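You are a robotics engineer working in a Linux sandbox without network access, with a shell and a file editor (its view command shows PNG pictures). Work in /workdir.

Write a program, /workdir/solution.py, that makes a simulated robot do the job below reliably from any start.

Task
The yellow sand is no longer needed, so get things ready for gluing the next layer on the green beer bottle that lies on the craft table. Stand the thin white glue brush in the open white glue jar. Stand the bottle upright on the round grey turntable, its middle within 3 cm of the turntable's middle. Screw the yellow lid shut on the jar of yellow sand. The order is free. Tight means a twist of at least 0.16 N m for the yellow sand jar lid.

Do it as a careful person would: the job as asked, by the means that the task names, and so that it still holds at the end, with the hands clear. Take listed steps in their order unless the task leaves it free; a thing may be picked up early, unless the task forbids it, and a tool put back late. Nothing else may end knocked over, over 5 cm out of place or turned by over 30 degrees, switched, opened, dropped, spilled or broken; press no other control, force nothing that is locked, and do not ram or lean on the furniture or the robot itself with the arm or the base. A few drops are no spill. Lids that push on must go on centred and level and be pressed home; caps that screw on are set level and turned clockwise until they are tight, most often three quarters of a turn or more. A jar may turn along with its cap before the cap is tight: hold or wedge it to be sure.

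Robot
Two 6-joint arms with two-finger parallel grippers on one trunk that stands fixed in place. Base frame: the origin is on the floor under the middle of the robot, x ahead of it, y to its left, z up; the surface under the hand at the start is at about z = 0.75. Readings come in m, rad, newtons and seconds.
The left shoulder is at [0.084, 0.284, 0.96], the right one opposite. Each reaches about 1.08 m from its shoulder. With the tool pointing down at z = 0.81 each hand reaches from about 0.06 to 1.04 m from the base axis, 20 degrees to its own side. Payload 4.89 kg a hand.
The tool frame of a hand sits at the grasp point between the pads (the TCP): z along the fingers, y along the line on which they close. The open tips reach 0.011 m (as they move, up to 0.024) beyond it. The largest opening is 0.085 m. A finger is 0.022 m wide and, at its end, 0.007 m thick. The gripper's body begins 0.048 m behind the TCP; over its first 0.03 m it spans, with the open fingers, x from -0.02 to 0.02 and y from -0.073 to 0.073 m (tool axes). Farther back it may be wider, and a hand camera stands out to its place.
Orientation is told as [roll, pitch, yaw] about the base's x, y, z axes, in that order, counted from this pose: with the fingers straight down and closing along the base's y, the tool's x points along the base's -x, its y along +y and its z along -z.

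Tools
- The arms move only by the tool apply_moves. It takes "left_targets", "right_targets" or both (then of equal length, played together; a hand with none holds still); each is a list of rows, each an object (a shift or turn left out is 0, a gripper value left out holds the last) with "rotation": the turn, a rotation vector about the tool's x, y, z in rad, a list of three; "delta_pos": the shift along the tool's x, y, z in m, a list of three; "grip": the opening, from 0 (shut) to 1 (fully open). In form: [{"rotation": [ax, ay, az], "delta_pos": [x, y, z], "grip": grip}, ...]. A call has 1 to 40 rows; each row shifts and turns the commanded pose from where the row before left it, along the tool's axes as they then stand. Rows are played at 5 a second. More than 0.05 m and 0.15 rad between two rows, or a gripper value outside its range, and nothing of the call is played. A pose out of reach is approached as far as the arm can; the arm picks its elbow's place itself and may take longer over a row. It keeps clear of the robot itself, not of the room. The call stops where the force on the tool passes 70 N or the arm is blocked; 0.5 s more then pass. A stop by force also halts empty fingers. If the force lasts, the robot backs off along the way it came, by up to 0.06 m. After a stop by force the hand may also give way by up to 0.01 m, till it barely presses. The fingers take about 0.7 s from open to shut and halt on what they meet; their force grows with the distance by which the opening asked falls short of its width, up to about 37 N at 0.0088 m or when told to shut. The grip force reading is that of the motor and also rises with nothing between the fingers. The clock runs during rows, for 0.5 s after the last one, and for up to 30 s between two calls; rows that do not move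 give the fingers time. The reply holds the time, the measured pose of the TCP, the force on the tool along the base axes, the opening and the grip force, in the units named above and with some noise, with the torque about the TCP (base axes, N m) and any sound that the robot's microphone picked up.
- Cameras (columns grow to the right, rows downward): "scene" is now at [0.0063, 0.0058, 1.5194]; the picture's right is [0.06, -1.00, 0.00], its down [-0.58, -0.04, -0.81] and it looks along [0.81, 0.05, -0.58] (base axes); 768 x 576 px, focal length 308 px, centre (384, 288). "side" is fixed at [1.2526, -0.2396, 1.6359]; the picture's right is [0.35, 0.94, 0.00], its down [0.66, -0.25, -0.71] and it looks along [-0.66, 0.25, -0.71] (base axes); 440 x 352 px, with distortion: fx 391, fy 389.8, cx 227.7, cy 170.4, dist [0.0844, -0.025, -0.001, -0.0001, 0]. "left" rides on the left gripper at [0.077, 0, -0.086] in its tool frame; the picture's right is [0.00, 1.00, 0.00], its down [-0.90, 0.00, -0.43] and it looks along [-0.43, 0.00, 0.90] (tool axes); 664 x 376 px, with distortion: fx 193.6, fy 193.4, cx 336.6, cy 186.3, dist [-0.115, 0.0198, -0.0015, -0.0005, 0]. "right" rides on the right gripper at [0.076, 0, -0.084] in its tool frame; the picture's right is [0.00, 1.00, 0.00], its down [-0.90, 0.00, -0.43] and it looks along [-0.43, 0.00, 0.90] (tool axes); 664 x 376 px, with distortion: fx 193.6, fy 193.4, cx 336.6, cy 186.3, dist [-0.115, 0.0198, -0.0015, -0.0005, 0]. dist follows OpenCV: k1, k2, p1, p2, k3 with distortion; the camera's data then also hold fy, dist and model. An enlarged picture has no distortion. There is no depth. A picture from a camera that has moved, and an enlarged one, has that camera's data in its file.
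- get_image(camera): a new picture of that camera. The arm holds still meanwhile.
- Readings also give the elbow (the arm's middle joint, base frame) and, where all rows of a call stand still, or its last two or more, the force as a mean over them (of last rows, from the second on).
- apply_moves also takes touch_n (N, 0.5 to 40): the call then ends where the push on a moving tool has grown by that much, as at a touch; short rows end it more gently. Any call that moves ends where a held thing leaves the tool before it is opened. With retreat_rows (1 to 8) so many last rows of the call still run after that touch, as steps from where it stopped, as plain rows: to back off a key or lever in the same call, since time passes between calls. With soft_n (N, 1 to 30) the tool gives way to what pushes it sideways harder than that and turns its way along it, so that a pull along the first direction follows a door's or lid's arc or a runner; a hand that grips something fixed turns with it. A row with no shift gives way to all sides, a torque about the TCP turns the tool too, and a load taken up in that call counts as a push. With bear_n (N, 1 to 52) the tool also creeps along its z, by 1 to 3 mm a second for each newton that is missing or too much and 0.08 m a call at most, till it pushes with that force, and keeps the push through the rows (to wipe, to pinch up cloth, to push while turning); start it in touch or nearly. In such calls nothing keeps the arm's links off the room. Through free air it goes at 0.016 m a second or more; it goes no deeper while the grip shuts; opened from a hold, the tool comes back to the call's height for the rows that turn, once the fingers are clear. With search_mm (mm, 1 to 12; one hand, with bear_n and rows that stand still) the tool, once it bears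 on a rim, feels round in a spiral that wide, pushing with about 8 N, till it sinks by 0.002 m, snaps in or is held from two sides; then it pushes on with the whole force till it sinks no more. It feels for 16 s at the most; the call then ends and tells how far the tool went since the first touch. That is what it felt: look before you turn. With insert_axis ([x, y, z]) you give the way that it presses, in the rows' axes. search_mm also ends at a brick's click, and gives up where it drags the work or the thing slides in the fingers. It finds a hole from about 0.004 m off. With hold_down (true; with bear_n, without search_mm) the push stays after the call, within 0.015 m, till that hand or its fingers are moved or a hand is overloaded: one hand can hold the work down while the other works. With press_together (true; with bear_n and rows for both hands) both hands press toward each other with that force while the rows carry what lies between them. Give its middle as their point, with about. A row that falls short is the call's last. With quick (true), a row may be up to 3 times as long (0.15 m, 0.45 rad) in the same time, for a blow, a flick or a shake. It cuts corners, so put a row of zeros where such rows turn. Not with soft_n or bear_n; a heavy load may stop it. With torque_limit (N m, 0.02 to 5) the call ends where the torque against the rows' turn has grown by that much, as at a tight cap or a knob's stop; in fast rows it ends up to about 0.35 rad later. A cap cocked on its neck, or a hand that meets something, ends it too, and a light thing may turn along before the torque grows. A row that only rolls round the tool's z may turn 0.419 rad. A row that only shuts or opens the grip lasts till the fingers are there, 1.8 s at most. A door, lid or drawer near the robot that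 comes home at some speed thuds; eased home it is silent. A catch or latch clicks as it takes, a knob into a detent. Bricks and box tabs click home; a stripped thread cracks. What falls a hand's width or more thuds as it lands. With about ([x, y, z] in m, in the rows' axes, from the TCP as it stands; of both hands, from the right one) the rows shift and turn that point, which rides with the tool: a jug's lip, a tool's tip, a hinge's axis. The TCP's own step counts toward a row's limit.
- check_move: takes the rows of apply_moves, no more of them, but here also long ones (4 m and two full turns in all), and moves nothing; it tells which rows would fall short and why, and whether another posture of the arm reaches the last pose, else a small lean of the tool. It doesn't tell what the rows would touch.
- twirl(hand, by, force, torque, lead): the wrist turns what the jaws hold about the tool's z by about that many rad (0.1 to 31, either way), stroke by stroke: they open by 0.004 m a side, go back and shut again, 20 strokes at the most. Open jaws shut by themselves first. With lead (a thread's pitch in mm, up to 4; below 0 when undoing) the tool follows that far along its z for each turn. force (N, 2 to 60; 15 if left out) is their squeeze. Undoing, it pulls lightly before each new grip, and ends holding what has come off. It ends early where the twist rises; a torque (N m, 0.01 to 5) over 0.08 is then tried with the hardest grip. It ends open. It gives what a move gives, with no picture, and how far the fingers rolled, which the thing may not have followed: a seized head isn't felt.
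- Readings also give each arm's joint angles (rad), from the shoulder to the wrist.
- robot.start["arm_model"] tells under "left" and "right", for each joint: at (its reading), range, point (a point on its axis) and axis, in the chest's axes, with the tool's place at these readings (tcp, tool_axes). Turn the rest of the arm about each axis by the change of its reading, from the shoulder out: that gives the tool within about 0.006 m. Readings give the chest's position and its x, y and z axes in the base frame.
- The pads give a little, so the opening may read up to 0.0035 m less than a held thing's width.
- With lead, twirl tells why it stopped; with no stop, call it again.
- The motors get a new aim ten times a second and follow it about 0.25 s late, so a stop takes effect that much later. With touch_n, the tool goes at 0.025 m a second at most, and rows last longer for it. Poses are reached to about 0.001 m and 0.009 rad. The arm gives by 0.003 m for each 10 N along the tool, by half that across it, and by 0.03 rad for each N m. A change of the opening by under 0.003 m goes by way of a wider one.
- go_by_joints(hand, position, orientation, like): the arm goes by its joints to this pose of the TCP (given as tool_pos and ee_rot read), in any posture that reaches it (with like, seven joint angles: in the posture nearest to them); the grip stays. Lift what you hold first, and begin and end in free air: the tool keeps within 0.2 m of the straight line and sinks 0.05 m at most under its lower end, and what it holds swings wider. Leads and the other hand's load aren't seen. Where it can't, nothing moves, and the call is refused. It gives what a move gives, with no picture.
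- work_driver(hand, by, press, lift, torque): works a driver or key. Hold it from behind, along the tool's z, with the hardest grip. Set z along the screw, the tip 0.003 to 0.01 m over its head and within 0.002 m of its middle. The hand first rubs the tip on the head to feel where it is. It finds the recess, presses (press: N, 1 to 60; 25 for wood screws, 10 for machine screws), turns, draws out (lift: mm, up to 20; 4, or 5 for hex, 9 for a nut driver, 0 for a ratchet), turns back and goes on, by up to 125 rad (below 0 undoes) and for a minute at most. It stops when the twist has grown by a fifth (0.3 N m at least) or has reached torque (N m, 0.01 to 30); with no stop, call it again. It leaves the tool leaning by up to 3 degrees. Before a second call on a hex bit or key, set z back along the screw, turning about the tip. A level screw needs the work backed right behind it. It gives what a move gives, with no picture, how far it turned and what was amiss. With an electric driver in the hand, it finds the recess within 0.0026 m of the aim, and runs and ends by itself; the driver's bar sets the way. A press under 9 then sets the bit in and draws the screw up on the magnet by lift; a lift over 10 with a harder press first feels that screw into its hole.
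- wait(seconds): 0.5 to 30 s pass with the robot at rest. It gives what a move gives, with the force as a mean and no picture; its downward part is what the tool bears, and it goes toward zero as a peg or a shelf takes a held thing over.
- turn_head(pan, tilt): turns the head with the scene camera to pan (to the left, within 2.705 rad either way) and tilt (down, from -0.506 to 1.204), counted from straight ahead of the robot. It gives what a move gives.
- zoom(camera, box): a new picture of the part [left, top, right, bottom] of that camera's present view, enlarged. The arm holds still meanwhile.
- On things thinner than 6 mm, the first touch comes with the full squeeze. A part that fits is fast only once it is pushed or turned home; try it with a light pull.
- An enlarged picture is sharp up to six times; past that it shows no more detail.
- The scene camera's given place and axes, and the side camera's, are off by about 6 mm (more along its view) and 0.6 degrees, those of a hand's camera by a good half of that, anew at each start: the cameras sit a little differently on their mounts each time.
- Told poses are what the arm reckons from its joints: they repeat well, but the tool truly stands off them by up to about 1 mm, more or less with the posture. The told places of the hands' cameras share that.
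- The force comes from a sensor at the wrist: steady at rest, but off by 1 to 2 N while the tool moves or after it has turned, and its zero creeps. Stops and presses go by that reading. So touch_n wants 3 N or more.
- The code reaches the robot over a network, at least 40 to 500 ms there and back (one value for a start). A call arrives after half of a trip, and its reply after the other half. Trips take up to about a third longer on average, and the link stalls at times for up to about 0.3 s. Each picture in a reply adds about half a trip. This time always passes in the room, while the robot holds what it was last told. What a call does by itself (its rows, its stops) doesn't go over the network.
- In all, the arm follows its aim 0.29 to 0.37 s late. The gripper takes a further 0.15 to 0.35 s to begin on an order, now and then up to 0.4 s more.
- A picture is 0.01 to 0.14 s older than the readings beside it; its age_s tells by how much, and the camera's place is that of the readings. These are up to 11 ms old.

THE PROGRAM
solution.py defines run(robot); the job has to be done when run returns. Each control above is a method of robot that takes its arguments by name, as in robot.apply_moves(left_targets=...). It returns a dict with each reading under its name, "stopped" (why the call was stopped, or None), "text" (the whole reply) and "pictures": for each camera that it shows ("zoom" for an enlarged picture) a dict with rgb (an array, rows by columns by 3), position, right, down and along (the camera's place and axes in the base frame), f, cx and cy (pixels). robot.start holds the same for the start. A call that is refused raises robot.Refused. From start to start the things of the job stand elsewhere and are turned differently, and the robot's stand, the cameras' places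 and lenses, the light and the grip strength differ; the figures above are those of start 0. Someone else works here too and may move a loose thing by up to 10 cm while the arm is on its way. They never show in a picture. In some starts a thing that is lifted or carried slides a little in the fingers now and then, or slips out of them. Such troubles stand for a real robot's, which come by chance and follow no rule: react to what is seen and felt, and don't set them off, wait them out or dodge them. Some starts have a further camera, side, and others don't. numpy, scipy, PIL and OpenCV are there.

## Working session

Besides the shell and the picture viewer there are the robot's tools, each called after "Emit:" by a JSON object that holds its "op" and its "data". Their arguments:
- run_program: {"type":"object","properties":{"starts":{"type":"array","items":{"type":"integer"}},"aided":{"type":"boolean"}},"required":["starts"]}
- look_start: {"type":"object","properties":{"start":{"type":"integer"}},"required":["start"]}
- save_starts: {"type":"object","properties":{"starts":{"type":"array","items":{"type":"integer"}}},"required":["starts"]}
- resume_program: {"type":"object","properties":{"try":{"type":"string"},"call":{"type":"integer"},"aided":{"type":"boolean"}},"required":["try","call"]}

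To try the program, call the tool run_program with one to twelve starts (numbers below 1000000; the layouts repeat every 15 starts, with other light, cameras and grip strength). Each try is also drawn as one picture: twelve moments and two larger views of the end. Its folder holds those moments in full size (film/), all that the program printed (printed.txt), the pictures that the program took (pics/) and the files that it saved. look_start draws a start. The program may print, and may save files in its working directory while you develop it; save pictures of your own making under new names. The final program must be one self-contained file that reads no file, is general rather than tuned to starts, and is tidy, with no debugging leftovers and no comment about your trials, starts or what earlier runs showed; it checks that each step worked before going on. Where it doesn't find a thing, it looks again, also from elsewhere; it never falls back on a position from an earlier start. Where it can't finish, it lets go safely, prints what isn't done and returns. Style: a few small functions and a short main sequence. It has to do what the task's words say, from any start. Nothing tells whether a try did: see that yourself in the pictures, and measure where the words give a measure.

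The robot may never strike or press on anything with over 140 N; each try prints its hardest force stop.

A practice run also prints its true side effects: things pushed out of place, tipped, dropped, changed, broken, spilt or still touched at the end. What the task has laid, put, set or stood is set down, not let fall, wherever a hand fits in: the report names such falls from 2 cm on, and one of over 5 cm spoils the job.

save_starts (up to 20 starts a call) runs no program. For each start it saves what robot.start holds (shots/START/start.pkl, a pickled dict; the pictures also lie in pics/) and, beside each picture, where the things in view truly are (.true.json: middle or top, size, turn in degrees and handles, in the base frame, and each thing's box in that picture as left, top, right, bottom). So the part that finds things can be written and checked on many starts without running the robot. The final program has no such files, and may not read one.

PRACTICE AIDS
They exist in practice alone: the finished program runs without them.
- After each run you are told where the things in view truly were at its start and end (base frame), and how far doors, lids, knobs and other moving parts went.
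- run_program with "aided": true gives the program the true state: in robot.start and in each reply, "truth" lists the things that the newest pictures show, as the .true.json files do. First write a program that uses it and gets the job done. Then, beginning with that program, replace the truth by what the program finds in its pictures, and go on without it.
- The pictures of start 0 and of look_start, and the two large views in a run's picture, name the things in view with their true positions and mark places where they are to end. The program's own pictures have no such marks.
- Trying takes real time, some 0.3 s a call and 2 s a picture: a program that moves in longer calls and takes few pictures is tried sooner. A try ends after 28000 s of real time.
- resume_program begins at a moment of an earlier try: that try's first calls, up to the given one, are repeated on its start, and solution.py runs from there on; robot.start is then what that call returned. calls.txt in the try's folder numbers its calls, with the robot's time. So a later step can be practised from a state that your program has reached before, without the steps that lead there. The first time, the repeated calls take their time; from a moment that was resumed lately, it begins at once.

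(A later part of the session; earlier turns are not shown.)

```bash
cd /workdir && ls && ls runs | tail -30 && wc -l solution.py && cat solution.py | sed -n 1,400p
```

```text
dev
out
pics
runs
shots
solution.py
start0
035_start107
036_start100
039_start100
039_start86
039_start87
039_start89
039_start90
039_start91
039_start92
040_start100
041_start100
041_start86
041_start87
041_start92
041_start93
041_start95
042_start100
042_start91
042_start94
042_start96
043_start110
043_start111
043_start112
043_start113
043_start114
043_start115
043_start116
043_start117
043_start118
043_start119
1055 solution.py
"""Craft table: screw the sand jar shut, stand the bottle on the turntable, stand the brush in the glue jar."""
from collections import Counter, namedtuple
from contextlib import suppress
from functools import cached_property, partial
from itertools import product

import cv2
import numpy as np
from scipy import ndimage
from scipy.spatial.transform import Rotation

UP = np.array([0.0, 0.0, 1.0])
TABLE = 0.75
AREA = np.array([[0.3, -0.9], [1.3, 0.9]])
CELL = 0.01
CELLS = [np.arange(low, high, CELL) for low, high in AREA.T]
SIDES = {"left": 1, "right": -1}
UPPER_ARM, FOREARM, WRIST_SIDE, WRIST_OUT, HAND = 0.425, 0.392, 0.134, 0.1, 0.242
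FULL_OPENING = 0.085
NO_BALLS = np.zeros((0, 4))
ALL_ROUND = np.radians(np.arange(0, 360, 6))

# Each thing is round about its own z axis: cylinders (from, to, radius), counted from its foot.
SHAPES = {
    "bottle": [(0, 0.175, 0.038), (0.175, 0.21, 0.028), (0.21, 0.278, 0.019)],
    "turntable": [(0, 0.062, 0.09)],
    "sand jar": [(0, 0.084, 0.024)],
    "lid": [(0, 0.011, 0.024)],
    "glue jar": [(0, 0.093, 0.034)],
    "brush": [(0, 0.183, 0.004)],
}


class Trouble(Exception):
    """A step did not work out."""


# ---------------------------------------------------------------- geometry

def unit(v):
    return v / np.linalg.norm(v, axis=-1, keepdims=True)


def dot(a, b):
    return (a * b).sum(-1)


def level(angle):
    """The horizontal direction with this heading."""
    return np.stack([np.cos(angle), np.sin(angle), np.zeros_like(angle)], -1)


def frame(origin, x, z):
    """Poses from their origins and their x and z axes."""
    origin, x, z = np.broadcast_arrays(origin, x, z)
    poses = np.zeros(origin.shape[:-1] + (4, 4))
    poses[..., :3, :] = np.stack([x, np.cross(z, x), z, origin], -1)
    poses[..., 3, 3] = 1
    return poses


def motion(shift=(0, 0, 0), turn=(0, 0, 0)):
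    """Poses from shifts and rotation vectors."""
    axes = Rotation.from_rotvec(turn).as_matrix()
    return frame(shift, axes[..., 0], axes[..., 2])


def spun(pose, angles):
    """A pose turned about its own z axis."""
    return pose @ frame(0, level(angles), UP)


def carry(poses, points):
    """Points given in the frames of poses, in the outer frame."""
    return points @ np.swapaxes(poses[..., :3, :3], -1, -2) + poses[..., None, :3, 3]


def turn_between(a, b):
    return Rotation.from_matrix(a[:3, :3].T @ b[:3, :3]).as_rotvec()


def straight(a, b, step=0.02, turn_step=0.08):
    """Poses on the straight way from pose a to pose b."""
    turn, shift = turn_between(a, b), b[:3, 3] - a[:3, 3]
    count = int(max(np.linalg.norm(shift) / step, np.linalg.norm(turn) / turn_step)) + 1
    share = np.arange(1, count + 1)[:, None] / count
    return motion(shift * share) @ a @ motion(turn=turn * share)


def tip_reach(opening):
    """How far the fingertips stand beyond the TCP."""
    return 0.024 - 0.013 * (opening / FULL_OPENING) ** 2.6


# ---------------------------------------------------------------- the arm's shape and reach

def arm_plane(side, places, ways):
    """For TCP places and finger directions: the arm's base, its plane's axes and its middle wrist axis."""
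    base = np.array([0.06, 0.42 * SIDES[side], 0.96])
    x, y, _ = np.moveaxis(places - HAND * ways - base, -1, 0)
    out = level(np.arctan2(y, x) + SIDES[side] * np.arcsin(np.minimum(WRIST_SIDE / np.hypot(x, y), 1)))
    across = np.cross(UP, out)
    return base, out, across, unit(np.cross(ways, across))


def rolled(side, places, ways, rolls):
    """Tool poses from TCP places, finger directions and angles of the last joint."""
    return spun(frame(places, -arm_plane(side, places, ways)[3], ways), rolls)


def roll_of(side, poses):
    axis = arm_plane(side, poses[..., :3, 3], poses[..., :3, 2])[3]
    return np.arctan2(dot(axis, poses[..., :3, 1]), -dot(axis, poses[..., :3, 0]))


def arm_balls(side, poses):
    """Centres and radii of balls that cover the arm's links, and how far the poses lie inside its reach."""
    places, ways = poses[..., :3, 3], poses[..., :3, 2]
    base, out, across, axis = arm_plane(side, places, ways)
    inward = -SIDES[side] * across
    wrist = places - HAND * ways - WRIST_OUT * axis
    end = wrist - WRIST_SIDE * inward
    span = np.linalg.norm(end - base, axis=-1)
    bend = np.arccos(np.clip((span**2 + UPPER_ARM**2 - FOREARM**2) / (2 * span * UPPER_ARM), -1, 1))
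    rise = (np.arcsin((end[..., 2] - base[2]) / span) + bend)[..., None]
    elbow = base + UPPER_ARM * (np.cos(rise) * out + np.sin(rise) * UP)
    kink = np.arctan2(axis[..., 2], dot(axis, out)) - np.arctan2((end - elbow)[..., 2], dot(end - elbow, out))
    slack = np.min([3 * (span - 0.175), 8 * (UPPER_ARM + FOREARM - 0.005 - span), dot(end - base, out) - 0.11, wrist[..., 0] - 0.225,
                    0.5 * (3.13 - kink), 0.89 - abs(dot(ways, across)), dot(ways, out) + 0.62, 0.5 * (3 - abs(roll_of(side, poses)))], 0)
    links = [(elbow + 0.15 * inward, elbow - 0.02 * inward, 0.065, 4), (elbow, end, 0.045, 9),
             (end - 0.03 * inward, wrist, 0.045, 5), (wrist - 0.03 * axis, wrist + WRIST_OUT * axis, 0.045, 4)]
    centres = np.concatenate([np.linspace(a, b, count, axis=-2) for a, b, _, count in links], -2)
    return centres, np.concatenate([[radius] * count for _, _, radius, count in links]), slack


def hand_balls(opening):
    """Balls (x, y, z, radius in the tool frame) that cover the hand's body, and balls that cover its fingers."""
    half, tip = opening / 2, tip_reach(opening)
    body = [(0, 0, -0.075, 0.027), (0.083, 0, -0.098, 0.024), (-0.043, 0, -0.11, 0.024)]
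    body += [(0, 0, -z, 0.043) for z in np.arange(0.115, 0.28, 0.04)]
    knuckles = (half + 0.012, tip - 0.05), (0.035 + half / 2, -0.06), (0.05, -0.085)
    body += [(0, sign * y, z, 0.017) for sign in (-1, 1) for y, z in knuckles]
    fingers = [(x, sign * (half + 0.004), tip - z, 0.006) for x, sign, z in product((-0.006, 0.006), (-1, 1), (0.005, 0.02, 0.035))]
    return np.array(body), np.array(fingers)


def free_space(heights):
    """A grid of distances from what stands on the area's cells, up to these heights."""
    return ndimage.distance_transform_edt(TABLE + np.arange(0, 0.5, CELL) >= heights[..., None]) * CELL - CELL / 2


class Room:
    """The free space over the table: a grid of distances from the clutter, and cylinders (foot, axis, length, radius)."""

    def __init__(self, free, cylinders=()):
        self.free, self.cylinders = free, list(cylinders)

    def plus(self, cylinders):
        return Room(self.free, self.cylinders + cylinders)

    def gap(self, points):
        """Distances from points to the nearest thing, the table top aside."""
        cells = (points - [*AREA[0], TABLE]) / CELL
        gap = ndimage.map_coordinates(self.free, np.moveaxis(cells, -1, 0), order=1, mode="nearest")
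        for foot, axis, length, radius in self.cylinders:
            along = (points - foot) @ axis
            aside = np.sqrt(abs(dot(points - foot, points - foot) - along**2))
            gap = np.minimum(gap, np.hypot(np.maximum(aside - radius, 0), along - along.clip(0, length)))
        return gap

    def clearance(self, side, paths, opening, load=NO_BALLS):
        """The least distance of arm, hand and load from things, or from the limits of the reach, along each path."""
        centres, radii, slack = arm_balls(side, paths)
        least = np.minimum((self.gap(centres) - radii).min(-1), slack)
        body, fingers = hand_balls(opening)
        for balls, keep_off_table in ((body, True), (np.vstack([fingers, load]), False)):
            centres = carry(paths, balls[:, :3])
            gaps = self.gap(centres) - balls[:, 3]
            if keep_off_table:
                gaps = np.minimum(gaps, 2 * (centres[..., 2] - balls[:, 3] - TABLE))
            least = np.minimum(least, gaps.min(-1))
        return least.min(-1)


def sweep(side, a, b):
    """Poses from a to b that turn the last joint the way its range allows."""
    roll_a, roll_b = roll_of(side, a), roll_of(side, b)
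    bend = np.arccos(np.clip(a[:3, 2] @ b[:3, 2], -1, 1))
    count = int(max(np.linalg.norm(b[:3, 3] - a[:3, 3]) / 0.02, (abs(roll_b - roll_a) + bend) / 0.07)) + 1
    share = np.arange(1, count + 1) / count
    between = a + (b - a) * share[:, None, None]
    return rolled(side, between[:, :3, 3], unit(between[:, :3, 2]), roll_a + (roll_b - roll_a) * share)


def raised(side, pose, height, pull):
    """The pose lifted to a height and drawn toward the shoulder by a share of that lift."""
    lift = height - pose[2, 3]
    return motion(lift * (UP - pull * arm_plane(side, pose[:3, 3], pose[:3, 2])[1])) @ pose


def best_route(room, side, a, b, opening, load=NO_BALLS):
    """The lowest roomy way from pose a up, over and down to pose b, as (clearance, poses)."""
    routes = []
    for lift, pull in product((0.0, 0.04, 0.08, 0.13, 0.19, 0.26), (0.0, 0.5, 1.2)):
        over_a, over_b = (raised(side, pose, max(a[2, 3], b[2, 3]) + lift, pull) for pose in (a, b))
        legs = straight(a, over_a), sweep(side, over_a, over_b), straight(over_b, b)
        gaps = [room.clearance(side, leg, opening, load) for leg in legs]
        merit = min(*gaps, 0.04) + 0.5 * min(gaps[1], 0.06) - 0.02 * lift - 0.001 * pull
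        routes.append((merit, min(gaps), np.concatenate(legs)))
    return max(routes, key=lambda route: route[0])[1:]


# ---------------------------------------------------------------- moving a hand

class Arm:
    """One arm: its commanded pose, its readings and the mount error of its camera."""

    def __init__(self, robot, side):
        self.robot, self.side = robot, side
        self.reply = robot.start
        self.aim = self.measured()
        self.rest = rolled(side, np.array([0.52, 0.66 * SIDES[side], 1.2]), -UP, 0)
        self.mount = np.eye(4)

    def read(self, name):
        return np.array(self.reply[f"{self.side}_{name}"])

    @property
    def opening(self):
        return float(self.read("width"))

    @property
    def parked(self):
        return abs(self.rest - self.aim).max() < 0.02

    def measured(self):
        turn = Rotation.from_euler("xyz", self.read("ee_rot")).as_matrix()
        return frame(self.read("tool_pos"), -turn[:, 0], -turn[:, 2])

    def play(self, rows, **options):
        """Play rows; tells why they were cut short, or None."""
        self.reply = self.robot.apply_moves(**{f"{self.side}_targets": rows}, **options)
        return self.reply["stopped"] or next((key for key in self.reply if "out of reach" in key), None)

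    def follow(self, poses, **options):
        """Go through poses; tells why the hand stopped on the way, or None."""
        poses = np.concatenate([straight(a, b, 0.048, 0.145) for a, b in zip([self.aim, *poses], poses)])
        for first in range(0, len(poses), 40):
            rows = []
            for pose in poses[first:first + 40]:
                shift = self.aim[:3, :3].T @ (pose[:3, 3] - self.aim[:3, 3])
                rows.append({"rotation": turn_between(self.aim, pose).tolist(), "delta_pos": shift.tolist()})
                self.aim = pose
            stop = self.play(rows, **options)
            if stop:
                self.aim = self.measured()
                return stop
            self.aim = frame(self.read("tool_pos"), self.aim[:3, 0], self.aim[:3, 2])
        return None

    def run(self, poses, **options):
        stop = self.follow(poses, **options)
        if stop:
            raise Trouble(f"the {self.side} hand was stopped ({stop})")

    def go(self, pose, step=0.015, **options):
        self.run(straight(self.aim, pose, step), **options)

    def feel(self, pose, force=4.0, step=0.002):
        """Go slowly toward a pose; True if something was touched on the way."""
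        return bool(self.follow(straight(self.aim, pose, step), touch_n=force))

    def grip(self, opening):
        """Set the opening; gives the width at which the fingers came to rest."""
        self.play([{"grip": opening / FULL_OPENING}])
        return self.opening

    def twirl(self, **options):
        """Turn what the fingers hold; tells why that ended early."""
        self.reply = self.robot.twirl(hand=self.side, **options)
        self.aim = self.measured()
        return self.reply["stopped"] or ""

    def travel(self, room, pose, load=NO_BALLS):
        """Go to a pose by a way that keeps clear of the things on the table."""
        least, poses = best_route(room, self.side, self.aim, pose, self.opening, load)
        if least < min(0, room.clearance(self.side, self.aim[None], self.opening, load)) - 0.005:
            raise Trouble(f"no clear way for the {self.side} hand")
        self.run(poses if len(load) else np.concatenate([poses[1:-1:2], poses[-1:]]))

    def look(self, close=False):
        if close:
            return View(self.robot.zoom(camera=self.side, box=[167, 80, 507, 272])["pictures"]["zoom"], self.mount)
        return View(self.robot.get_image(camera=self.side)["pictures"][self.side], self.mount)

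    def look_round(self, course):
        """Views from a round flight over this arm's half of the table, on course 0, 1 or 2."""
        self.grip(FULL_OPENING)
        self.mount, views = np.eye(4), []
        for angle in (np.arange(12) + 0.5 + course / 3) * np.pi / 6:
            place = [0.69 - 0.025 * course - 0.14 * np.sin(angle), SIDES[self.side] * (0.3 + 0.22 * np.cos(angle)), 1.16]
            self.run(straight(self.aim, motion(place, (0, np.pi, 0)), 0.04, 0.12))
            views.append(self.look())
        self.mount = mount_error(views, self.measured())
        for view in views:
            view.pose = view.pose @ self.mount
        return views


# ---------------------------------------------------------------- pictures

def ramp(values, low, high):
    return np.clip((values - low) / (high - low), 0, 1)


def grid_of(reach, cell):
    """The x and y of the cells that lie within a reach (or one for x and one for y) of the origin."""
    return np.meshgrid(*(np.arange(-half, half + 1) * cell for half in np.rint(np.ones(2) * reach / cell)))


class View:
    """A picture without distortion, with its camera's lens and pose (x to the right, y down, z ahead)."""

    def __init__(self, picture, mount=np.eye(4)):
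        f, centre = picture["f"], (picture["cx"] - 0.5, picture["cy"] - 0.5)
        self.lens = np.array([[f, 0, centre[0]], [0, picture.get("fy", f), centre[1]], [0, 0, 1]])
        self.rgb = cv2.undistort(picture["rgb"], self.lens, np.array(picture.get("dist", [0.0] * 5)))
        self.pose = frame(picture["position"], unit(picture["right"]), unit(picture["along"])) @ mount

    @cached_property
    def tints(self):
        """How far each pixel is of the colours that tell things from the wooden table, from 0 to 255."""
        rgb = np.float32(self.rgb)
        red, green, blue = np.moveaxis(np.log(rgb + 8), -1, 0)
        warm, sunny = red - green, green - blue
        light = rgb[..., 0] / np.percentile(rgb[..., 0], 80)
        wood = min(np.median(np.append(sunny[(light > 0.85) & (sunny > 0.25)], 0.5)), 0.5)
        yellow = ramp(sunny / wood, 1.2, 1.84) * ramp(warm, -0.15, -0.05) * ramp(warm, 0.55, 0.4)
        pale = ramp(abs(warm) + abs(sunny), 0.75, 0.25) * ramp(light, 0.25, 0.4)
        tints = {"yellow": yellow, "lit yellow": yellow * np.sqrt(ramp(light, 0, 1)), "bright yellow": yellow * ramp(light, 0.6, 0.8),
                 "green": ramp(sunny - 2 * warm, 0.35, 0.8) * ramp(sunny, 0.1, 0.35),
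                 "pale": pale, "white": pale * ramp(light, 0.55, 0.8), "dark": ramp(light, 1.2, 0)}
        return {name: np.uint8(255 * tint + 0.5) for name, tint in tints.items()}

    def tint(self, name):
        return np.float32(self.tints[name]) / 255

    def project(self, points):
        rays = carry(self.lens @ np.linalg.inv(self.pose)[:3], points)
        return rays[..., :2] / rays[..., 2:]

    def flat(self, image, plane, reach, cell):
        """An image of this view, drawn on a grid in a pose's x-y plane; NaN where it isn't seen."""
        x, y = grid_of(reach, cell)
        cells = [[cell, 0, x.min()], [0, cell, y.min()], [0, 0, 0], [0, 0, 1]]
        return cv2.warpPerspective(image, self.lens @ (np.linalg.inv(self.pose) @ plane @ cells)[:3], x.shape[::-1],
                                   flags=cv2.INTER_LINEAR | cv2.WARP_INVERSE_MAP, borderValue=(np.nan,) * 4)


def settle(view, image, pose, edges, freedoms):
    """Move a pose by its freedoms (rows of shift and turn) till its edges best part bright from dark in an image of the view."""
    steps = np.array(list(product(range(-4, 5), repeat=len(freedoms))))
    for share in (1, 0.5, 0.25, 0.1, 0.04):
        points, ways = edges(carry(np.linalg.inv(pose), view.pose[:3, 3])[0])
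        poses = pose @ motion(*np.hsplit(share * steps @ freedoms, 2))
        pixels = (view.project(carry(poses, points + sign * max(0.003 * share, 0.0008) * ways)) for sign in (-1, 1))
        inner, outer = (ndimage.map_coordinates(image, part.T[::-1], order=1, cval=np.nan) for part in pixels)
        contrast = np.nan_to_num(inner - outer).mean(0) - 0.002 * share * abs(steps).sum(1)
        pose = poses[np.argmax(contrast)]
    return contrast.max(), pose


def cylinder_edges(low, high, radius, eye):
    """Points on a cylinder's outline as an eye sees it, and the ways outward."""
    heading, half = np.arctan2(eye[1], eye[0]), np.arccos(min(radius / np.hypot(*eye[:2]), 1))
    ring, near = level(heading + ALL_ROUND), np.cos(ALL_ROUND) > np.cos(half)
    parts = [(z, way, sign) for z, sign in ((low, -1), (high, 1)) for way in ring[near != (sign * (eye[2] - z) > 0)]]
    parts += [(z, level(heading + side * half), 0) for z in np.arange(low, high, radius / 10) for side in (-1, 1)]
    return np.array([(radius * way + z * UP, unit(way + sign * UP)) for z, way, sign in parts]).swapaxes(0, 1)


def finger_edges(_eye):
    """Points (tool frame) on the outline of the open fingers as the hand's camera sees it, and the ways outward."""
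    half, tip = FULL_OPENING / 2, tip_reach(FULL_OPENING)
    edges = [((-0.007, half, tip), (0.007, half, tip), (0, 0, 1)),
             ((0.01, half + 0.002, tip - 0.001), (0.01, half + 0.005, tip - 0.001), (0, 0, 1)),
             ((-0.011, half, -0.022), (-0.011, half, 0.006), (-1, 0, 0)),
             ((0.011, half + 0.007, 0.002), (0.011, half + 0.007, 0.007), (0, 1, 0))]
    points = np.concatenate([np.linspace(a, b, 8) * (1, sign, 1) for a, b, _ in edges for sign in (-1, 1)])
    return points, np.repeat([np.multiply(way, (1, sign, 1)) for *_, way in edges for sign in (-1, 1)], 8, 0)


def mount_error(views, tool):
    """A hand camera's shift on its mount, from where the dark fingers show in views of which the last is at this tool pose."""
    darkness = -np.float32(np.max([view.rgb.max(-1) for view in views], 0))
    seen = settle(views[-1], darkness, tool, finger_edges, 0.003 * np.eye(6)[:3])[1]
    return motion((tool - seen)[:3, 3] @ views[-1].pose[:3, :3])


def stereo(a, b, reach=0.56, cell=0.0025):
```

```bash
cd /workdir && sed -n 400,740p solution.py
```

```text
def stereo(a, b, reach=0.56, cell=0.0025):
    """Points on the edges that two views from the same height show."""
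    eye, step = a.pose[:3, 3], b.pose[:3, 3] - a.pose[:3, 3]
    plane = frame([eye[0] + 0.05, eye[1], TABLE], unit(step * [1, 1, 0]), UP)
    logs = [view.flat(np.log(np.float32(view.rgb) + 40), plane, reach, cell) for view in (a, b)]
    images = [np.nan_to_num(120 * (log - 3.6)).astype(np.uint8) for log in logs]
    matcher = cv2.StereoSGBM_create(-48, 128, 5, P1=200, P2=1200, disp12MaxDiff=1, preFilterCap=31, uniquenessRatio=15,
                                    speckleWindowSize=20, speckleRange=1)
    shifts = matcher.compute(*(np.pad(image, ((0, 0), (80, 48), (0, 0))) for image in images))[:, 80:-48] / 16 * cell
    edges = abs(cv2.Sobel(cv2.GaussianBlur(logs[0], (0, 0), 0.8), -1, 1, 0, scale=1 / 8)).max(-1) > 0.018
    x, y, shifts = (values[edges & (shifts > 0)] for values in (*grid_of(reach, cell), shifts))
    points = carry(plane, np.stack([x, y, 0 * x], -1))
    return points + (eye - points) * (shifts / (shifts + np.linalg.norm(step)))[:, None]


def height_map(pairs):
    """The height of what stands on each cell of the area, where at least three pairs of views agree on it."""
    levels = TABLE + np.arange(0, 0.36, CELL)
    bins = [np.append(axis, axis[-1] + CELL) - CELL / 2 for axis in (*CELLS, levels)]
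    votes = sum(ndimage.maximum_filter1d(np.histogramdd(stereo(*pair), bins)[0] >= 2, 3).astype(int) for pair in pairs)
    return ((votes >= 3) * levels).max(-1)


# ---------------------------------------------------------------- finding things

def disc(radius, hole=0):
    return lambda x, y: (hole <= np.hypot(x, y)) & (np.hypot(x, y) < radius)


def bars(*parts):
    """The outline of cylinders (from, to, radius) that lie along x."""
    return lambda x, y: np.any([(low < x) & (x < high) & (abs(y) < radius) for low, high, radius in parts], 0)


def lying(name):
    """A lying thing's pose, in a frame on the table under its middle."""
    return frame([-SHAPES[name][-1][1] / 2, 0, SHAPES[name][0][2]], UP, np.array([1, 0, 0]))


BOTTLE = bars((-0.13, 0.04, 0.032), (0.04, 0.07, 0.022), (0.07, 0.135, 0.013))
Seen = namedtuple("Seen", "state pose")
# How a thing looks in one of its states: its half size, the least fit that tells it from afar and from close by,
# marks (a tint that fills an outline at some height) and its pose in the marks' frame.
Look = namedtuple("Look", "thing size far near marks pose", defaults=[np.eye(4)])
LOOKS = {
    "turntable": Look("turntable", 0.09, 0.35, 0.15, [("pale", 0.062, disc(0.09))]),
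    "glue jar": Look("glue jar", 0.034, 0.2, 0.13, [
        ("pale", 0.093, disc(0.028)), ("white", 0.093, disc(0.028, 0.022)), ("pale", 0.072, disc(0.034)), ("pale", 0.005, disc(0.034))]),
    "open jar": Look("sand jar", 0.024, 0.07, 0.22, [("pale", 0.078, disc(0.0215, 0.0185)), ("yellow", 0.025, disc(0.02))]),
    "capped jar": Look("sand jar", 0.024, 0.18, 0.4, [("bright yellow", 0.078, disc(0.024))]),
    "lid": Look("lid", 0.024, 0.24, 0.27, [("bright yellow", 0.006, disc(0.024))]),
    "lying bottle": Look("bottle", 0.14, 0.32, 0.22, [("green", 0.037, BOTTLE)], lying("bottle")),
    "standing bottle": Look("bottle", 0.034, 0.15, 0, [("green", z, disc(0.032)) for z in (0.14, 0.08, 0.2)], motion(0.062 * UP)),
    "lying brush": Look("brush", 0.095, 0.18, 0.3, [
        ("white", 0.004, bars((-0.05, 0.0865, 0.0035))), ("dark", 0.004, bars((-0.073, -0.05, 0.0035)))], lying("brush")),
}
HELD_BOTTLE = Look("bottle", 0.14, 0.18, 0, [("green", 0, BOTTLE)])
HOLLOW = Look("lid", 0.024, 0, 0.07, [("dark", 0.011, disc(0.021, 0.015))])
HANDLE = Look("brush", 0.03, 0.32, 0, [("white", 0, bars((-0.03, 0.03, 0.0025)))])

# The tint and cylinder by whose outline a thing is measured, and the ways in which it may be off (shift and turn).
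OUTLINES = {"lid": ("lit yellow", (0.003, 0.0085, 0.0237)), "bottle": ("green", (0.008, 0.17, 0.0327))}
ADRIFT = 0.002 * np.eye(6)[:3]
ROLLING = np.array([(0, 0.003, 0, 0, 0, 0), (0, 0, 0.006, 0, 0, 0), (0, 0.001, 0, 0.012, 0, 0)])


def edge_filter(outline, size, cell, heading):
    """Weights that compare what lies just inside an outline with what lies just outside."""
    width = max(1.5 * cell, 0.0015)
    x, y = grid_of(size + 3 * width, cell / 3)
    inside = outline(x * np.cos(heading) + y * np.sin(heading), y * np.cos(heading) - x * np.sin(heading))
    inside = cv2.blur(inside.astype(np.float32), (3, 3))[len(x) // 2 % 3::3, len(x) // 2 % 3::3]
    weights = inside - cv2.GaussianBlur(inside, (0, 0), width / cell)
    return weights / weights.clip(0).sum()


def match(views, look, plane, reach, cell, headings):
    """How well, from 0 to 1, and in which frame the views best show a look's marks on a part of a plane."""
    border = round((look.size + 0.005) / cell) + 5
    x, y = grid_of(reach + border * cell, cell)
    points = carry(plane, np.stack([x, y, 0 * x], -1))
    nearness = np.array([np.linalg.norm(points - view.pose[:3, 3], axis=-1) ** -3 for view in views], np.float32)
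    layers = []
    for tint, height, _ in look.marks:
        flats = nearness * [view.flat(view.tint(tint), plane @ motion(height * UP), reach + border * cell, cell) for view in views]
        layers.append(np.nansum(flats, 0) / np.maximum((np.isfinite(flats) * nearness).sum(0), nearness.sum(0) / 5))
    inner, matches = np.s_[border:-border, border:-border], []
    for heading in headings:
        fits = [cv2.filter2D(layer, -1, edge_filter(mark[2], look.size, cell, heading)) for layer, mark in zip(layers, look.marks)]
        fit = np.prod(np.clip(fits, 0, 1), 0)[inner] ** (1 / len(fits))
        best = np.argmax(fit)
        matches.append((fit.flat[best], plane @ frame([x[inner].flat[best], y[inner].flat[best], 0], level(heading), UP)))
    return max(matches, key=lambda found: found[0])


def find(views, look, plane, reach, coarse, fine):
    """How well and at which pose the views show a look: all its marks on a coarse grid, then the first on a fine one."""
    lies = look.pose[2, 2] == 0
    fit, plane = match(views, look, plane, reach, coarse, ALL_ROUND if lies else [0.0])
    headings = np.radians(np.arange(-4, 4.1, 0.5)) if lies else [0.0]
    return fit, match(views, look._replace(marks=look.marks[:1]), plane, 2 * coarse, fine, headings)[1] @ look.pose


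def find_things(views):
    """The state and pose of each thing that views of the whole table show."""
    table, reach = motion([*AREA.mean(0), TABLE]), np.array([0.4, 0.75])
    found = {state: find(views, look, table, reach, 0.004, 0.0015) for state, look in LOOKS.items()}
    return {LOOKS[state].thing: Seen(state, pose)
            for state, (fit, pose) in sorted(found.items(), key=lambda item: item[1][0]) if fit > LOOKS[state].far}


def find_near(view, seen):
    """The pose at which one view shows a thing near where it was seen before."""
    look = LOOKS[seen.state]
    fit, pose = find([view], look, seen.pose @ np.linalg.inv(look.pose), 0.12, 0.002, max(0.0004, look.size / 120))
    if fit < look.near:
        raise Trouble(f"the {look.thing} is no longer where it was")
    return pose


def measure(view, name, guesses, freedoms):
    """The pose near one of some guesses at which a thing's outline best fits a view."""
    tint, cylinder = OUTLINES[name]
    fits = [settle(view, view.tint(tint), guess, partial(cylinder_edges, *cylinder), freedoms) for guess in guesses]
    fit, pose = max(fits, key=lambda found: found[0])
    if fit < 0.2:
        raise Trouble(f"the {name} does not show where it should")
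    return pose


def hollow_shows(view, lid):
    """Whether a close view shows the shaded inner wall of a lid that lies upside down."""
    return match([view], HOLLOW, lid, 0.004, 0.0005, [0.0])[0] > HOLLOW.near


def match_upright(view, look, middle, reach, cell, step):
    """How well and in which frame a view shows a look that stands about upright at a point."""
    plane = frame(middle, UP, unit((view.pose[:3, 3] - middle) * [1, 1, 0]))
    return match([view], look, plane, np.array(reach), cell, np.radians(np.arange(-24, 25, step)))


def bottle_lean(view, tool):
    """By what angle a bottle that is held about upright leans about the fingers' closing line; 0 if the view doesn't tell."""
    fit, found = match_upright(view, HELD_BOTTLE, tool[:3, 3], (0.06, 0.04), 0.002, 1)
    normal = unit(np.cross(found[:3, 0], found[:3, 3] - view.pose[:3, 3]))
    sideways = normal @ np.cross(tool[:3, 1], UP)
    return np.arctan(-normal[2] / sideways) if fit > HELD_BOTTLE.far and abs(sideways) > 0.3 else 0


def handle_shows(views, jar):
    """Whether the clearest views show the brush's handle rising from a jar."""
    fits = [match_upright(view, HANDLE, jar[:3, 3] + 0.14 * UP, (0.004, 0.036), 0.0015, 3)[0] for view in views]
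    return np.mean(sorted(fits)[-5:]) > HANDLE.far


# ---------------------------------------------------------------- planning a grasp

def hold(slope, flip, point, edge, width):
    """A tool pose in a thing's frame. The fingers slope toward its foot, flip 1 puts the camera on the foot's side,
    and one end (edge 1 or -1) or the middle (0) of the fingertips' end edge lies at a point (x, z) of the thing."""
    way, upward = np.array([-np.cos(slope), 0, -np.sin(slope)]), np.array([-np.sin(slope), 0, np.cos(slope)])
    return frame([point[0], 0, point[1]] - 0.011 * edge * upward - tip_reach(width) * way, -flip * upward, way)


STEEP = (1.37, 1.22, 1.07, 0.92, 0.77)
HOLDS = {
    "bottle": [hold(slope, flip, (-0.013, 0.118), 0, 0.076) for flip in (1, -1) for slope in (0.3, 0.15, 0.45)],
    "lid": [hold(slope, -1, (0.003, 0.0015), -1, 0.047) for slope in STEEP],
    "sand jar": [hold(slope, -1, (0.003, 0.054), -1, 0.047) for slope in STEEP],
    "brush": [hold(slope, 1, (-0.003, z), 1, 0.007) for z in (0.13, 0.16, 0.11) for slope in (0.7, 0.5, 0.3)],
}
STEADYING = hold(0.12, 1, (-0.012, 0.028), 0, 0.047)
EDGEWISE = hold(0, 1, (-0.009, 0.0055), 0, 0.047)
SCREWING = hold(np.pi / 2, 1, (0, 0.0745), 0, 0.047)
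OPENINGS = {"bottle": FULL_OPENING, "lid": 0.062, "sand jar": 0.065, "brush": 0.03}
WIDTHS = {"bottle": 0.076, "lid": 0.047, "sand jar": 0.047, "brush": 0.0065}
DROPS = {"bottle": 0.05, "lid": 0.04, "sand jar": 0.04, "brush": 0.12}
SIGHTS = {"lid": (0.06, 0), "brush": (0.02, 0.5)}


def way_out(poses, distance=0.08):
    """The paths on which open fingers leave a thing: upward, or a shorter way backward where they lie flat."""
    closing = poses[..., :3, 1]
    ways = np.where(poses[..., 2:3, 2] < -0.66, unit(UP - closing * closing[..., 2:]), -0.65 * poses[..., :3, 2])
    return motion(ways[..., None, :] * np.linspace(0, distance, 5)[:, None]) @ poses[..., None, :, :]


def load_of(name, grasp):
    """Balls in the tool frame that cover a thing which is held in this way."""
    balls = np.array([(0, 0, z, radius) for low, high, radius in SHAPES[name]
                      for z in np.arange(low + min(radius, (high - low) / 2), high, 0.02)])
    return np.c_[carry(np.linalg.inv(grasp), balls[:, :3]), balls[:, 3]]


def roomiest(gaps, poses, closing=0):
    """The pose that, like its neighbours, has the most room, with some favour for one closing line, as (clearance, pose)."""
    merits = np.minimum(gaps, 0.04) + 0.2 * ndimage.gaussian_filter1d(gaps.clip(-0.05, 0.08), 2, mode="nearest")
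    best = np.argmax(merits * (1 + 0.15 * dot(poses[:, :3, 1], closing)))
    return gaps[best], poses[best]


def sightings(room, side, name, grasp, ends):
    """For tool poses that set a thing down: raised poses from which the hand's camera sees that place, and their clearances."""
    back, pitch = SIGHTS[name]
    shifts = np.outer(DROPS[name] + np.arange(0, 0.11, 0.02), UP) - back * unit(ends[..., None, :3, 2] * [1, 1, 0])
    poses = motion(shifts) @ ends[..., None, :, :] @ motion(turn=(0, pitch, 0))
    return poses, room.clearance(side, poses[..., None, :, :], WIDTHS[name], load_of(name, grasp))


def best_hold(room, side, name, pose, grasp, bringing=False, closing=0):
    """The roomiest tool pose with which a hold takes a thing from a pose or brings it there, as (clearance, tool pose)."""
    upright = abs(pose[2, 2]) > 0.7
    spins = ALL_ROUND if upright else np.linspace(-0.4, 0.4, 9) if name == "bottle" else np.zeros(1)
    poses = spun(pose, spins) @ grasp
    gaps = room.clearance(side, way_out(poses), OPENINGS[name]) - 0.01 * abs(spins) * (not upright)
    if bringing:
        way_down = motion(np.outer(np.linspace(0, DROPS[name], 5), UP)) @ poses[:, None]
        gaps = np.minimum(gaps, room.clearance(side, way_down, WIDTHS[name]))
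    if bringing and upright and name in SIGHTS:
        gaps = np.minimum(gaps, sightings(room, side, name, grasp, poses)[1].max(-1))
    return roomiest(gaps, poses, closing)


def plan_transfer(room, goal_room, name, pose, goal):
    """The arm, hold and tool pose with which a thing is best taken for its goal."""
    plans = []
    for side, (rank, grasp) in product(SIDES, enumerate(HOLDS[name])):
        gap_a, start = best_hold(room, side, name, pose, grasp)
        gap_b, end = best_hold(goal_room, side, name, goal, grasp, bringing=True)
        merit = min(gap_a, gap_b, 0.03) + 0.1 * (min(gap_a, 0.05) + min(gap_b, 0.05)) - 0.0025 * rank
        plans.append((merit, min(gap_a, gap_b), side, grasp, start, end))
    for _, gap, side, grasp, start, end in sorted(plans, key=lambda plan: -plan[0]):
        lifted, over = motion(0.04 * UP) @ start, motion(DROPS[name] * UP) @ end
        if gap > 0 and best_route(goal_room, side, lifted, over, OPENINGS[name], load_of(name, grasp))[0] > 0:
            return side, grasp, start
    raise Trouble(f"no arm can take the {name} to its place")


def arm_cylinders(side, poses, opening):
    """Cylinders that cover an arm's wrist and hand at some poses."""
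    centres, radii, _ = arm_balls(side, poses)
    hand = np.vstack(hand_balls(opening))
    centres = np.concatenate([centres[:, -12:], carry(poses, hand[:, :3])], 1).reshape(-1, 3)
    radii = np.tile(np.concatenate([radii[-12:], hand[:, 3]]), len(poses))
    return [(centre - 0.7 * radius * UP, UP, 1.4 * radius, radius) for centre, radius in zip(centres, radii)]


# ---------------------------------------------------------------- what is known of the table

Held = namedtuple("Held", "name arm grasp home")
# What each thing is to be put on or in, and how high over that one's foot.
GOALS = {"bottle": ("turntable", 0.062), "lid": ("sand jar", 0.073), "brush": ("glue jar", 0.006), "sand jar": ("sand jar", 0)}


def apart(name, a, b):
    """How far the ends of a thing move from one pose to another."""
    return np.linalg.norm(carry(a - b, np.outer([0, SHAPES[name][-1][1]], UP)), axis=1).max()


class World:
    """The arms, the things of the job as last seen, what is held, and the free space between all other things."""

    def __init__(self, robot):
        self.robot, self.arms = robot, {side: Arm(robot, side) for side in SIDES}
        self.things, self.first_seen, self.views, self.head = {}, {}, [], None
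        self.free = free_space(np.full([len(axis) for axis in CELLS], TABLE + 0.25))
        self.held, self.lid_upturned, self.misses = None, False, 0

    def state(self, name):
        return self.things[name].state if name in self.things else None

    def pose(self, name):
        if name not in self.things:
            raise Trouble(f"the {name} is not to be seen")
        return self.things[name].pose

    def goal(self, name):
        base, height = GOALS[name]
        return motion(self.pose(base)[:3, 3] + height * UP)

    def move(self, name, pose):
        """Note a thing's new pose; gives how far that is from the old one."""
        distance = apart(name, pose, self.pose(name))
        self.things[name] = self.things[name]._replace(pose=pose)
        return distance

    def room(self, *ignored):
        return Room(self.free, [(pose[:3, 3] + low * pose[:3, 2], pose[:3, 2], high - low, radius)
                                for name, (_, pose) in self.things.items() if name not in ignored for low, high, radius in SHAPES[name]])

    def goal_room(self, name):
        return self.room(name, GOALS[name][0])

    def other(self, arm):
        return next(other for other in self.arms.values() if other is not arm)

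    def room_for(self, arm):
        other = self.other(arm)
        return self.room().plus(arm_cylinders(other.side, other.aim[None], other.opening))

    def park(self, *arms):
        for arm in arms:
            if not arm.parked:
                arm.travel(self.room_for(arm), arm.rest)

    def use(self, side):
        """An arm, with the other one out of its way."""
        self.park(self.other(self.arms[side]))
        return self.arms[side]

    def head_view(self):
        self.robot.turn_head(pan=0, tilt=0.8)
        return View(self.robot.get_image(camera="scene")["pictures"]["scene"])

    def survey(self):
        """Look the whole table over, from other places after each miss, and leave the hands clear of it."""
        self.park(*self.arms.values())
        rounds = [self.use(side).look_round(self.misses % 3) for side in SIDES]
        self.park(*self.arms.values())
        self.views, self.head = sum(rounds, []), self.head_view()
        self.things = find_things(self.views)
        self.first_seen = self.things | self.first_seen
        heights = height_map([pair for views in rounds for pair in zip(views, views[1:] + views[:1])])
        tops = np.dstack([*np.meshgrid(*CELLS, indexing="ij"), heights])
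        known = Room(np.ones((1, 1, 1)), self.room().cylinders)
        explained = np.min([known.gap(tops - depth * UP) for depth in (0.01, 0.035, 0.06)], 0) < 0.016
        self.free = free_space(np.where(explained | (heights < TABLE + 0.025), 0, heights))

    def inspect(self, view, name):
        """Find a thing again in a hand's close view; gives how far it has moved."""
        pose = find_near(view, self.things[name])
        if name == "bottle":
            pose = measure(view, name, (pose, self.pose(name)), ROLLING if self.state(name) == "lying bottle" else ADRIFT[:2])
        if name == "lid":
            self.lid_upturned = hollow_shows(view, pose)
        return self.move(name, pose)

    def track(self, view, name):
        """Follow a thing as it moves in the head's view, unless it is hidden there; gives how far it has moved."""
        try:
            shift = (find_near(view, self.things[name]) - find_near(self.head, self.things[name]))[:3, 3]
```

```bash
cd /workdir && sed -n 740,1055p solution.py
```

```text
            shift = (find_near(view, self.things[name]) - find_near(self.head, self.things[name]))[:3, 3]
        except Trouble:
            return 0
        self.head = view
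        return self.move(name, motion(shift) @ self.pose(name))

    def inspect_lid(self, view):
        """Measure how the held lid sits in the fingers now."""
        name, arm, grasp, _ = self.held
        pose = measure(view, name, [arm.measured() @ np.linalg.inv(grasp)], ADRIFT)
        self.held = self.held._replace(grasp=np.linalg.inv(pose) @ arm.measured())

    def inspect_lean(self, view):
        """Allow for most of the turn that the held bottle seems to have made between the pads; gives that angle."""
        lean = 0.6 * bottle_lean(view, self.held.arm.aim)
        self.held = self.held._replace(grasp=self.held.grasp @ motion(turn=(0, -lean, 0)))
        return abs(lean)


# ---------------------------------------------------------------- taking, bringing and setting down

def holds(arm, name):
    return abs(arm.opening - WIDTHS[name]) < 0.004


def check_hold(arm, name):
    if not holds(arm, name):
        raise Trouble(f"the {name} is not in the {arm.side} hand")


def close_on(arm, name):
    """Close the fingers just far enough for their full force, so that they don't knock a thing that slips out."""
    arm.grip(max(WIDTHS[name] - 0.012, 0))
    check_hold(arm, name)


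def approach(world, name):
    """Bring an open hand near a thing, following it if it has been moved; gives the arm, its hold and its tool pose."""
    for _ in range(4):
        seen = world.pose(name)
        side, grasp, start = plan_transfer(world.room(name), world.goal_room(name), name, seen, world.goal(name))
        arm = world.use(side)
        arm.grip(OPENINGS[name])
        arm.travel(world.room(), way_out(start)[-1])
        if world.inspect(arm.look(close=name in ("lid", "sand jar")), name) < 0.012:
            return arm, grasp, world.pose(name) @ np.linalg.inv(seen) @ start
    raise Trouble(f"the {name} does not stay in one place")


def take(world, name):
    """Grasp a thing in a way that suits its goal and lift it a little; gives the arm that holds it."""
    arm, grasp, start = approach(world, name)
    arm.go(way_out(start, 0.06)[-1], touch_n=10)
    # What lies may rest on something, and is then met early.
    leeway = 0.003 if world.state(name) in ("capped jar", "standing bottle") else 0.025
    if arm.feel(start, 6, 0.005) and np.linalg.norm((arm.aim - start)[:3, 3]) > leeway:
        raise Trouble(f"the fingers met something on their way to the {name}")
    close_on(arm, name)
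    world.held = Held(name, arm, grasp, arm.aim @ np.linalg.inv(grasp))
    arm.go(motion(0.04 * UP) @ arm.aim, 0.01)
    check_hold(arm, name)
    return arm


def release_pose(world):
    """The tool pose that sets the held thing at its goal."""
    name, arm, grasp, _ = world.held
    gap, end = best_hold(world.goal_room(name), arm.side, name, world.goal(name), grasp, bringing=True, closing=arm.aim[:3, 1])
    if gap < 0:
        raise Trouble(f"there is no room to set the {name} down")
    return end


def carry_to(world, pose):
    name, arm, grasp, _ = world.held
    arm.travel(world.room(name), pose, load_of(name, grasp))
    check_hold(arm, name)


def carry_over(world, pose):
    carry_to(world, motion(DROPS[world.held.name] * UP) @ pose)


def sight_goal(world):
    """Carry the held thing to where the hand's camera sees what it is meant for, and find that again; gives the view."""
    name, arm, grasp, _ = world.held
    for _ in range(4):
        poses, gaps = sightings(world.room(name), arm.side, name, grasp, release_pose(world))
        carry_to(world, poses[np.argmax(gaps.clip(-1, 0.02))])
        view = arm.look(close=name == "lid")
        if world.inspect(view, GOALS[name][0]) < 0.012:
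            return view
    raise Trouble(f"the {GOALS[name][0]} does not stay in one place")


def let_go(world):
    name, arm, grasp, _ = world.held
    world.held = None
    world.move(name, arm.aim @ np.linalg.inv(grasp))
    arm.grip(OPENINGS[name])
    arm.go(way_out(arm.aim)[-1])


def set_down(world, end):
    """Bring the held thing over a tool pose, lower it till it stands and let it go."""
    name, arm, _, _ = world.held
    carry_over(world, end)
    touched = arm.feel(motion(0.012 * UP) @ end, 4, 0.005) or arm.feel(motion(-0.02 * UP) @ end, 4, 0.002)
    if not touched or arm.aim[2, 3] > end[2, 3] + 0.035:
        raise Trouble(f"the {name} does not come to stand at its place")
    let_go(world)


def hand_over(world, pose, grasp):
    """Take the held thing over with the other hand, at this tool pose."""
    giver, taker = world.held.arm, world.other(world.held.arm)
    taker.grip(0.07)
    taker.travel(world.room_for(taker), way_out(pose)[-1])
    taker.go(pose, touch_n=8)
    close_on(taker, world.held.name)
    world.held = world.held._replace(arm=taker, grasp=grasp)
    giver.grip(0.07)
    giver.go(way_out(giver.aim)[-1])


def recover(world):
    """After a failed step: free the hands, and put what is still held back where it was taken from."""
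    held = world.held if world.held and holds(world.held.arm, world.held.name) else None
    for arm in world.arms.values():
        if not arm.parked and not (held and held.arm is arm):
            arm.grip(min(arm.opening + 0.02, FULL_OPENING))
            arm.follow(way_out(arm.aim))
    if held:
        with suppress(Trouble):
            world.park(world.other(held.arm))
            held.arm.follow([motion(DROPS[held.name] / 2 * UP) @ held.arm.aim])
            carry_over(world, held.home @ held.grasp)
        held.arm.feel(motion((TABLE - held.arm.aim[2, 3]) * UP) @ held.arm.aim, 4, 0.003)
        with suppress(Trouble):
            let_go(world)
    world.held = None
    world.misses += 1


# ---------------------------------------------------------------- the sand jar

def turn_lid_over(world):
    """Let the other hand take the held lid by its edge, roll it over and hand it back, well into the fingers."""
    _, arm, grasp, _ = world.held
    helper, sign = world.other(arm), SIDES[arm.side]
    roll = rolled(helper.side, np.array([0.65, 0.1 * sign, 1.1]), level(0.3 * sign), sign * np.linspace(0.35, 0.35 - np.pi, 24))
    edgewise = motion(turn=sign * np.pi / 2 * UP) @ EDGEWISE
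    place = roll[0] @ np.linalg.inv(edgewise)
    carry_to(world, place @ grasp)
    world.move("lid", place)
    hand_over(world, roll[0], edgewise)
    helper.run(roll)
    hand_over(world, motion(-0.002 * UP) @ place @ grasp, grasp)
    world.park(helper)


def lid_sinks(world, seat, first_grasp):
    """Press the held lid gently onto the jar; True if it has sunk over the neck instead of stopping on the rim."""
    _, arm, last_grasp, _ = world.held
    carry_over(world, seat)
    arm.go(motion(0.009 * UP) @ seat)
    touched = arm.feel(motion(-0.006 * UP) @ seat, 3.5, 0.0005)
    world.inspect_lid(arm.look(close=True))
    heights = (arm.aim @ np.linalg.inv([first_grasp, last_grasp, world.held.grasp]) - world.goal("lid"))[:, 2, 3]
    return touched and heights.mean() < 0.0023


def fit_lid(world, spots):
    """Try the held lid on the jar's neck at these spots (steps along and across the fingers); True once it has sunk."""
    _, arm, grasp, home = world.held
    view = sight_goal(world)
    for along, across in spots:
        world.inspect_lid(view)
        end = release_pose(world)
        ahead = end[:3, 2] * [1, 1, 0]
        seat = motion(0.0028 * ahead + 0.0012 * (along * unit(ahead) + across * end[:3, 1])) @ end
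        if lid_sinks(world, seat, grasp):
            return True
        # If the jar is not seen again, it hangs from the lid and belongs back here.
        world.held = world.held._replace(home=seat @ np.linalg.inv(world.held.grasp))
        arm.go(motion(DROPS["lid"] * UP) @ seat)
        view = sight_goal(world)
        world.held = world.held._replace(home=home)
    return False


def put_lid_on(world):
    """Set the lid on the jar. It may tilt in the fingers unseen, so it is laid down and taken anew after a few misses."""
    spots = sorted(product(range(-2, 3), (-1, 0, 1)), key=lambda spot: np.hypot(spot[0] - 0.1, 1.8 * spot[1]))
    for batch in (spots[:3], spots[:5], spots[5:10], spots[10:]):
        take(world, "lid")
        if world.lid_upturned:
            turn_lid_over(world)
        if fit_lid(world, batch):
            let_go(world)
            del world.things["lid"]
            world.things["sand jar"] = Seen("capped jar", world.pose("sand jar"))
            return
        set_down(world, world.held.home @ world.held.grasp)
    raise Trouble("the lid does not go onto the jar")


def tighten(arm, room, lid, pose):
    """Turn a lid whose jar is held fast, from this tool pose, till it is tight."""
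    arm.travel(room, way_out(pose, 0.03)[-1])
    arm.go(motion((measure(arm.look(close=True), "lid", [lid], ADRIFT) - lid)[:3, 3]) @ pose, touch_n=8)
    tight = any("rose to the torque" in arm.twirl(by=1.2, force=30, torque=0.22, lead=3.6) for _ in range(10))
    arm.grip(0.07)
    arm.go(way_out(arm.aim, 0.04)[-1])
    if not tight:
        raise Trouble("the lid has not come tight")


def note_lid_alone(world):
    """The lid is as wide as the jar and has stayed in the fingers without it: it is to go back on the table."""
    _, arm, grasp, home = world.held
    world.things |= {"sand jar": Seen("open jar", home), "lid": world.first_seen["lid"]}
    grasp = motion(-GOALS["lid"][1] * UP) @ grasp
    back = best_hold(world.room("lid"), arm.side, "lid", world.pose("lid"), grasp)[1]
    world.held = Held("lid", arm, grasp, back @ np.linalg.inv(grasp))


def screw_lid(world):
    """Lift the jar clear of the clutter, where one hand can hold it while the other turns the lid, and put it back."""
    arm = take(world, "sand jar")
    helper, room, (_, _, grasp, home) = world.other(arm), world.room("sand jar"), world.held
    place = motion([0.62, 0.1 * SIDES[arm.side], 1.06])
    turning = rolled(arm.side, (place @ SCREWING)[:3, 3], -UP, np.linspace(-2.7, 2.7, 10))
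    poses = spun(place, ALL_ROUND) @ STEADYING
    steady = roomiest(room.plus(arm_cylinders(arm.side, turning, 0.062)).clearance(helper.side, way_out(poses), 0.07), poses)[1]
    beside = room.plus(arm_cylinders(helper.side, way_out(steady)[::2], 0.07))
    offer = best_hold(beside, arm.side, "sand jar", place, grasp)[1]
    carry_to(world, offer)
    world.move("sand jar", place)
    try:
        hand_over(world, steady, STEADYING)
    except Trouble:
        if helper.opening < 0.04 and "lid" in world.first_seen:
            note_lid_alone(world)
        raise
    try:
        tighten(arm, beside, motion(GOALS["lid"][1] * UP) @ place, turning[0])
    finally:
        hand_over(world, offer, grasp)
    world.park(helper)
    set_down(world, home @ grasp)


def shut_jar(world):
    if world.state("sand jar") == "open jar":
        put_lid_on(world)
    screw_lid(world)


def jar_is_shut(world):
    return world.state("sand jar") == "capped jar"


# ---------------------------------------------------------------- the bottle and the brush

def stand_bottle(world):
    take(world, "bottle")
    for _ in range(3):
        carry_over(world, release_pose(world))
        view = world.head_view()
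        moved, lean = world.track(view, "turntable"), world.inspect_lean(view)
        if moved < 0.012 and lean < 0.04:
            break
    set_down(world, release_pose(world))


def bottle_stands(world):
    return (world.state("bottle") == "standing bottle" and "turntable" in world.things
            and apart("bottle", world.pose("bottle"), world.goal("bottle")) < 0.022)


def stand_brush(world):
    take(world, "brush")
    sight_goal(world)
    set_down(world, release_pose(world))


def brush_stands(world):
    return "glue jar" in world.things and handle_shows(world.views, world.pose("glue jar"))


# ---------------------------------------------------------------- the job

Step = namedtuple("Step", "task do shows")
STEPS = [Step("screw the yellow lid shut on the sand jar", shut_jar, jar_is_shut),
         Step("stand the bottle on the middle of the turntable", stand_bottle, bottle_stands),
         Step("stand the brush in the glue jar", stand_brush, brush_stands)]
TRIES = 4


def run(robot):
    world, tries, carried_out, undone = World(robot), Counter(), set(), STEPS
    for _ in range(len(STEPS) * TRIES + 3):
        try:
            world.survey()
            undone = [step for step in STEPS if not (step in carried_out and step.shows(world))]
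            step = next((step for step in undone if tries[step] < TRIES), None)
            if step is None:
                break
            tries[step] += 1
            step.do(world)
            carried_out.add(step)
        except (Trouble, robot.Refused) as trouble:
            print(f"Trouble: {trouble}")
            recover(world)
    print("\n".join(f"Not done: {step.task}" for step in undone) or "The job is done.")
```

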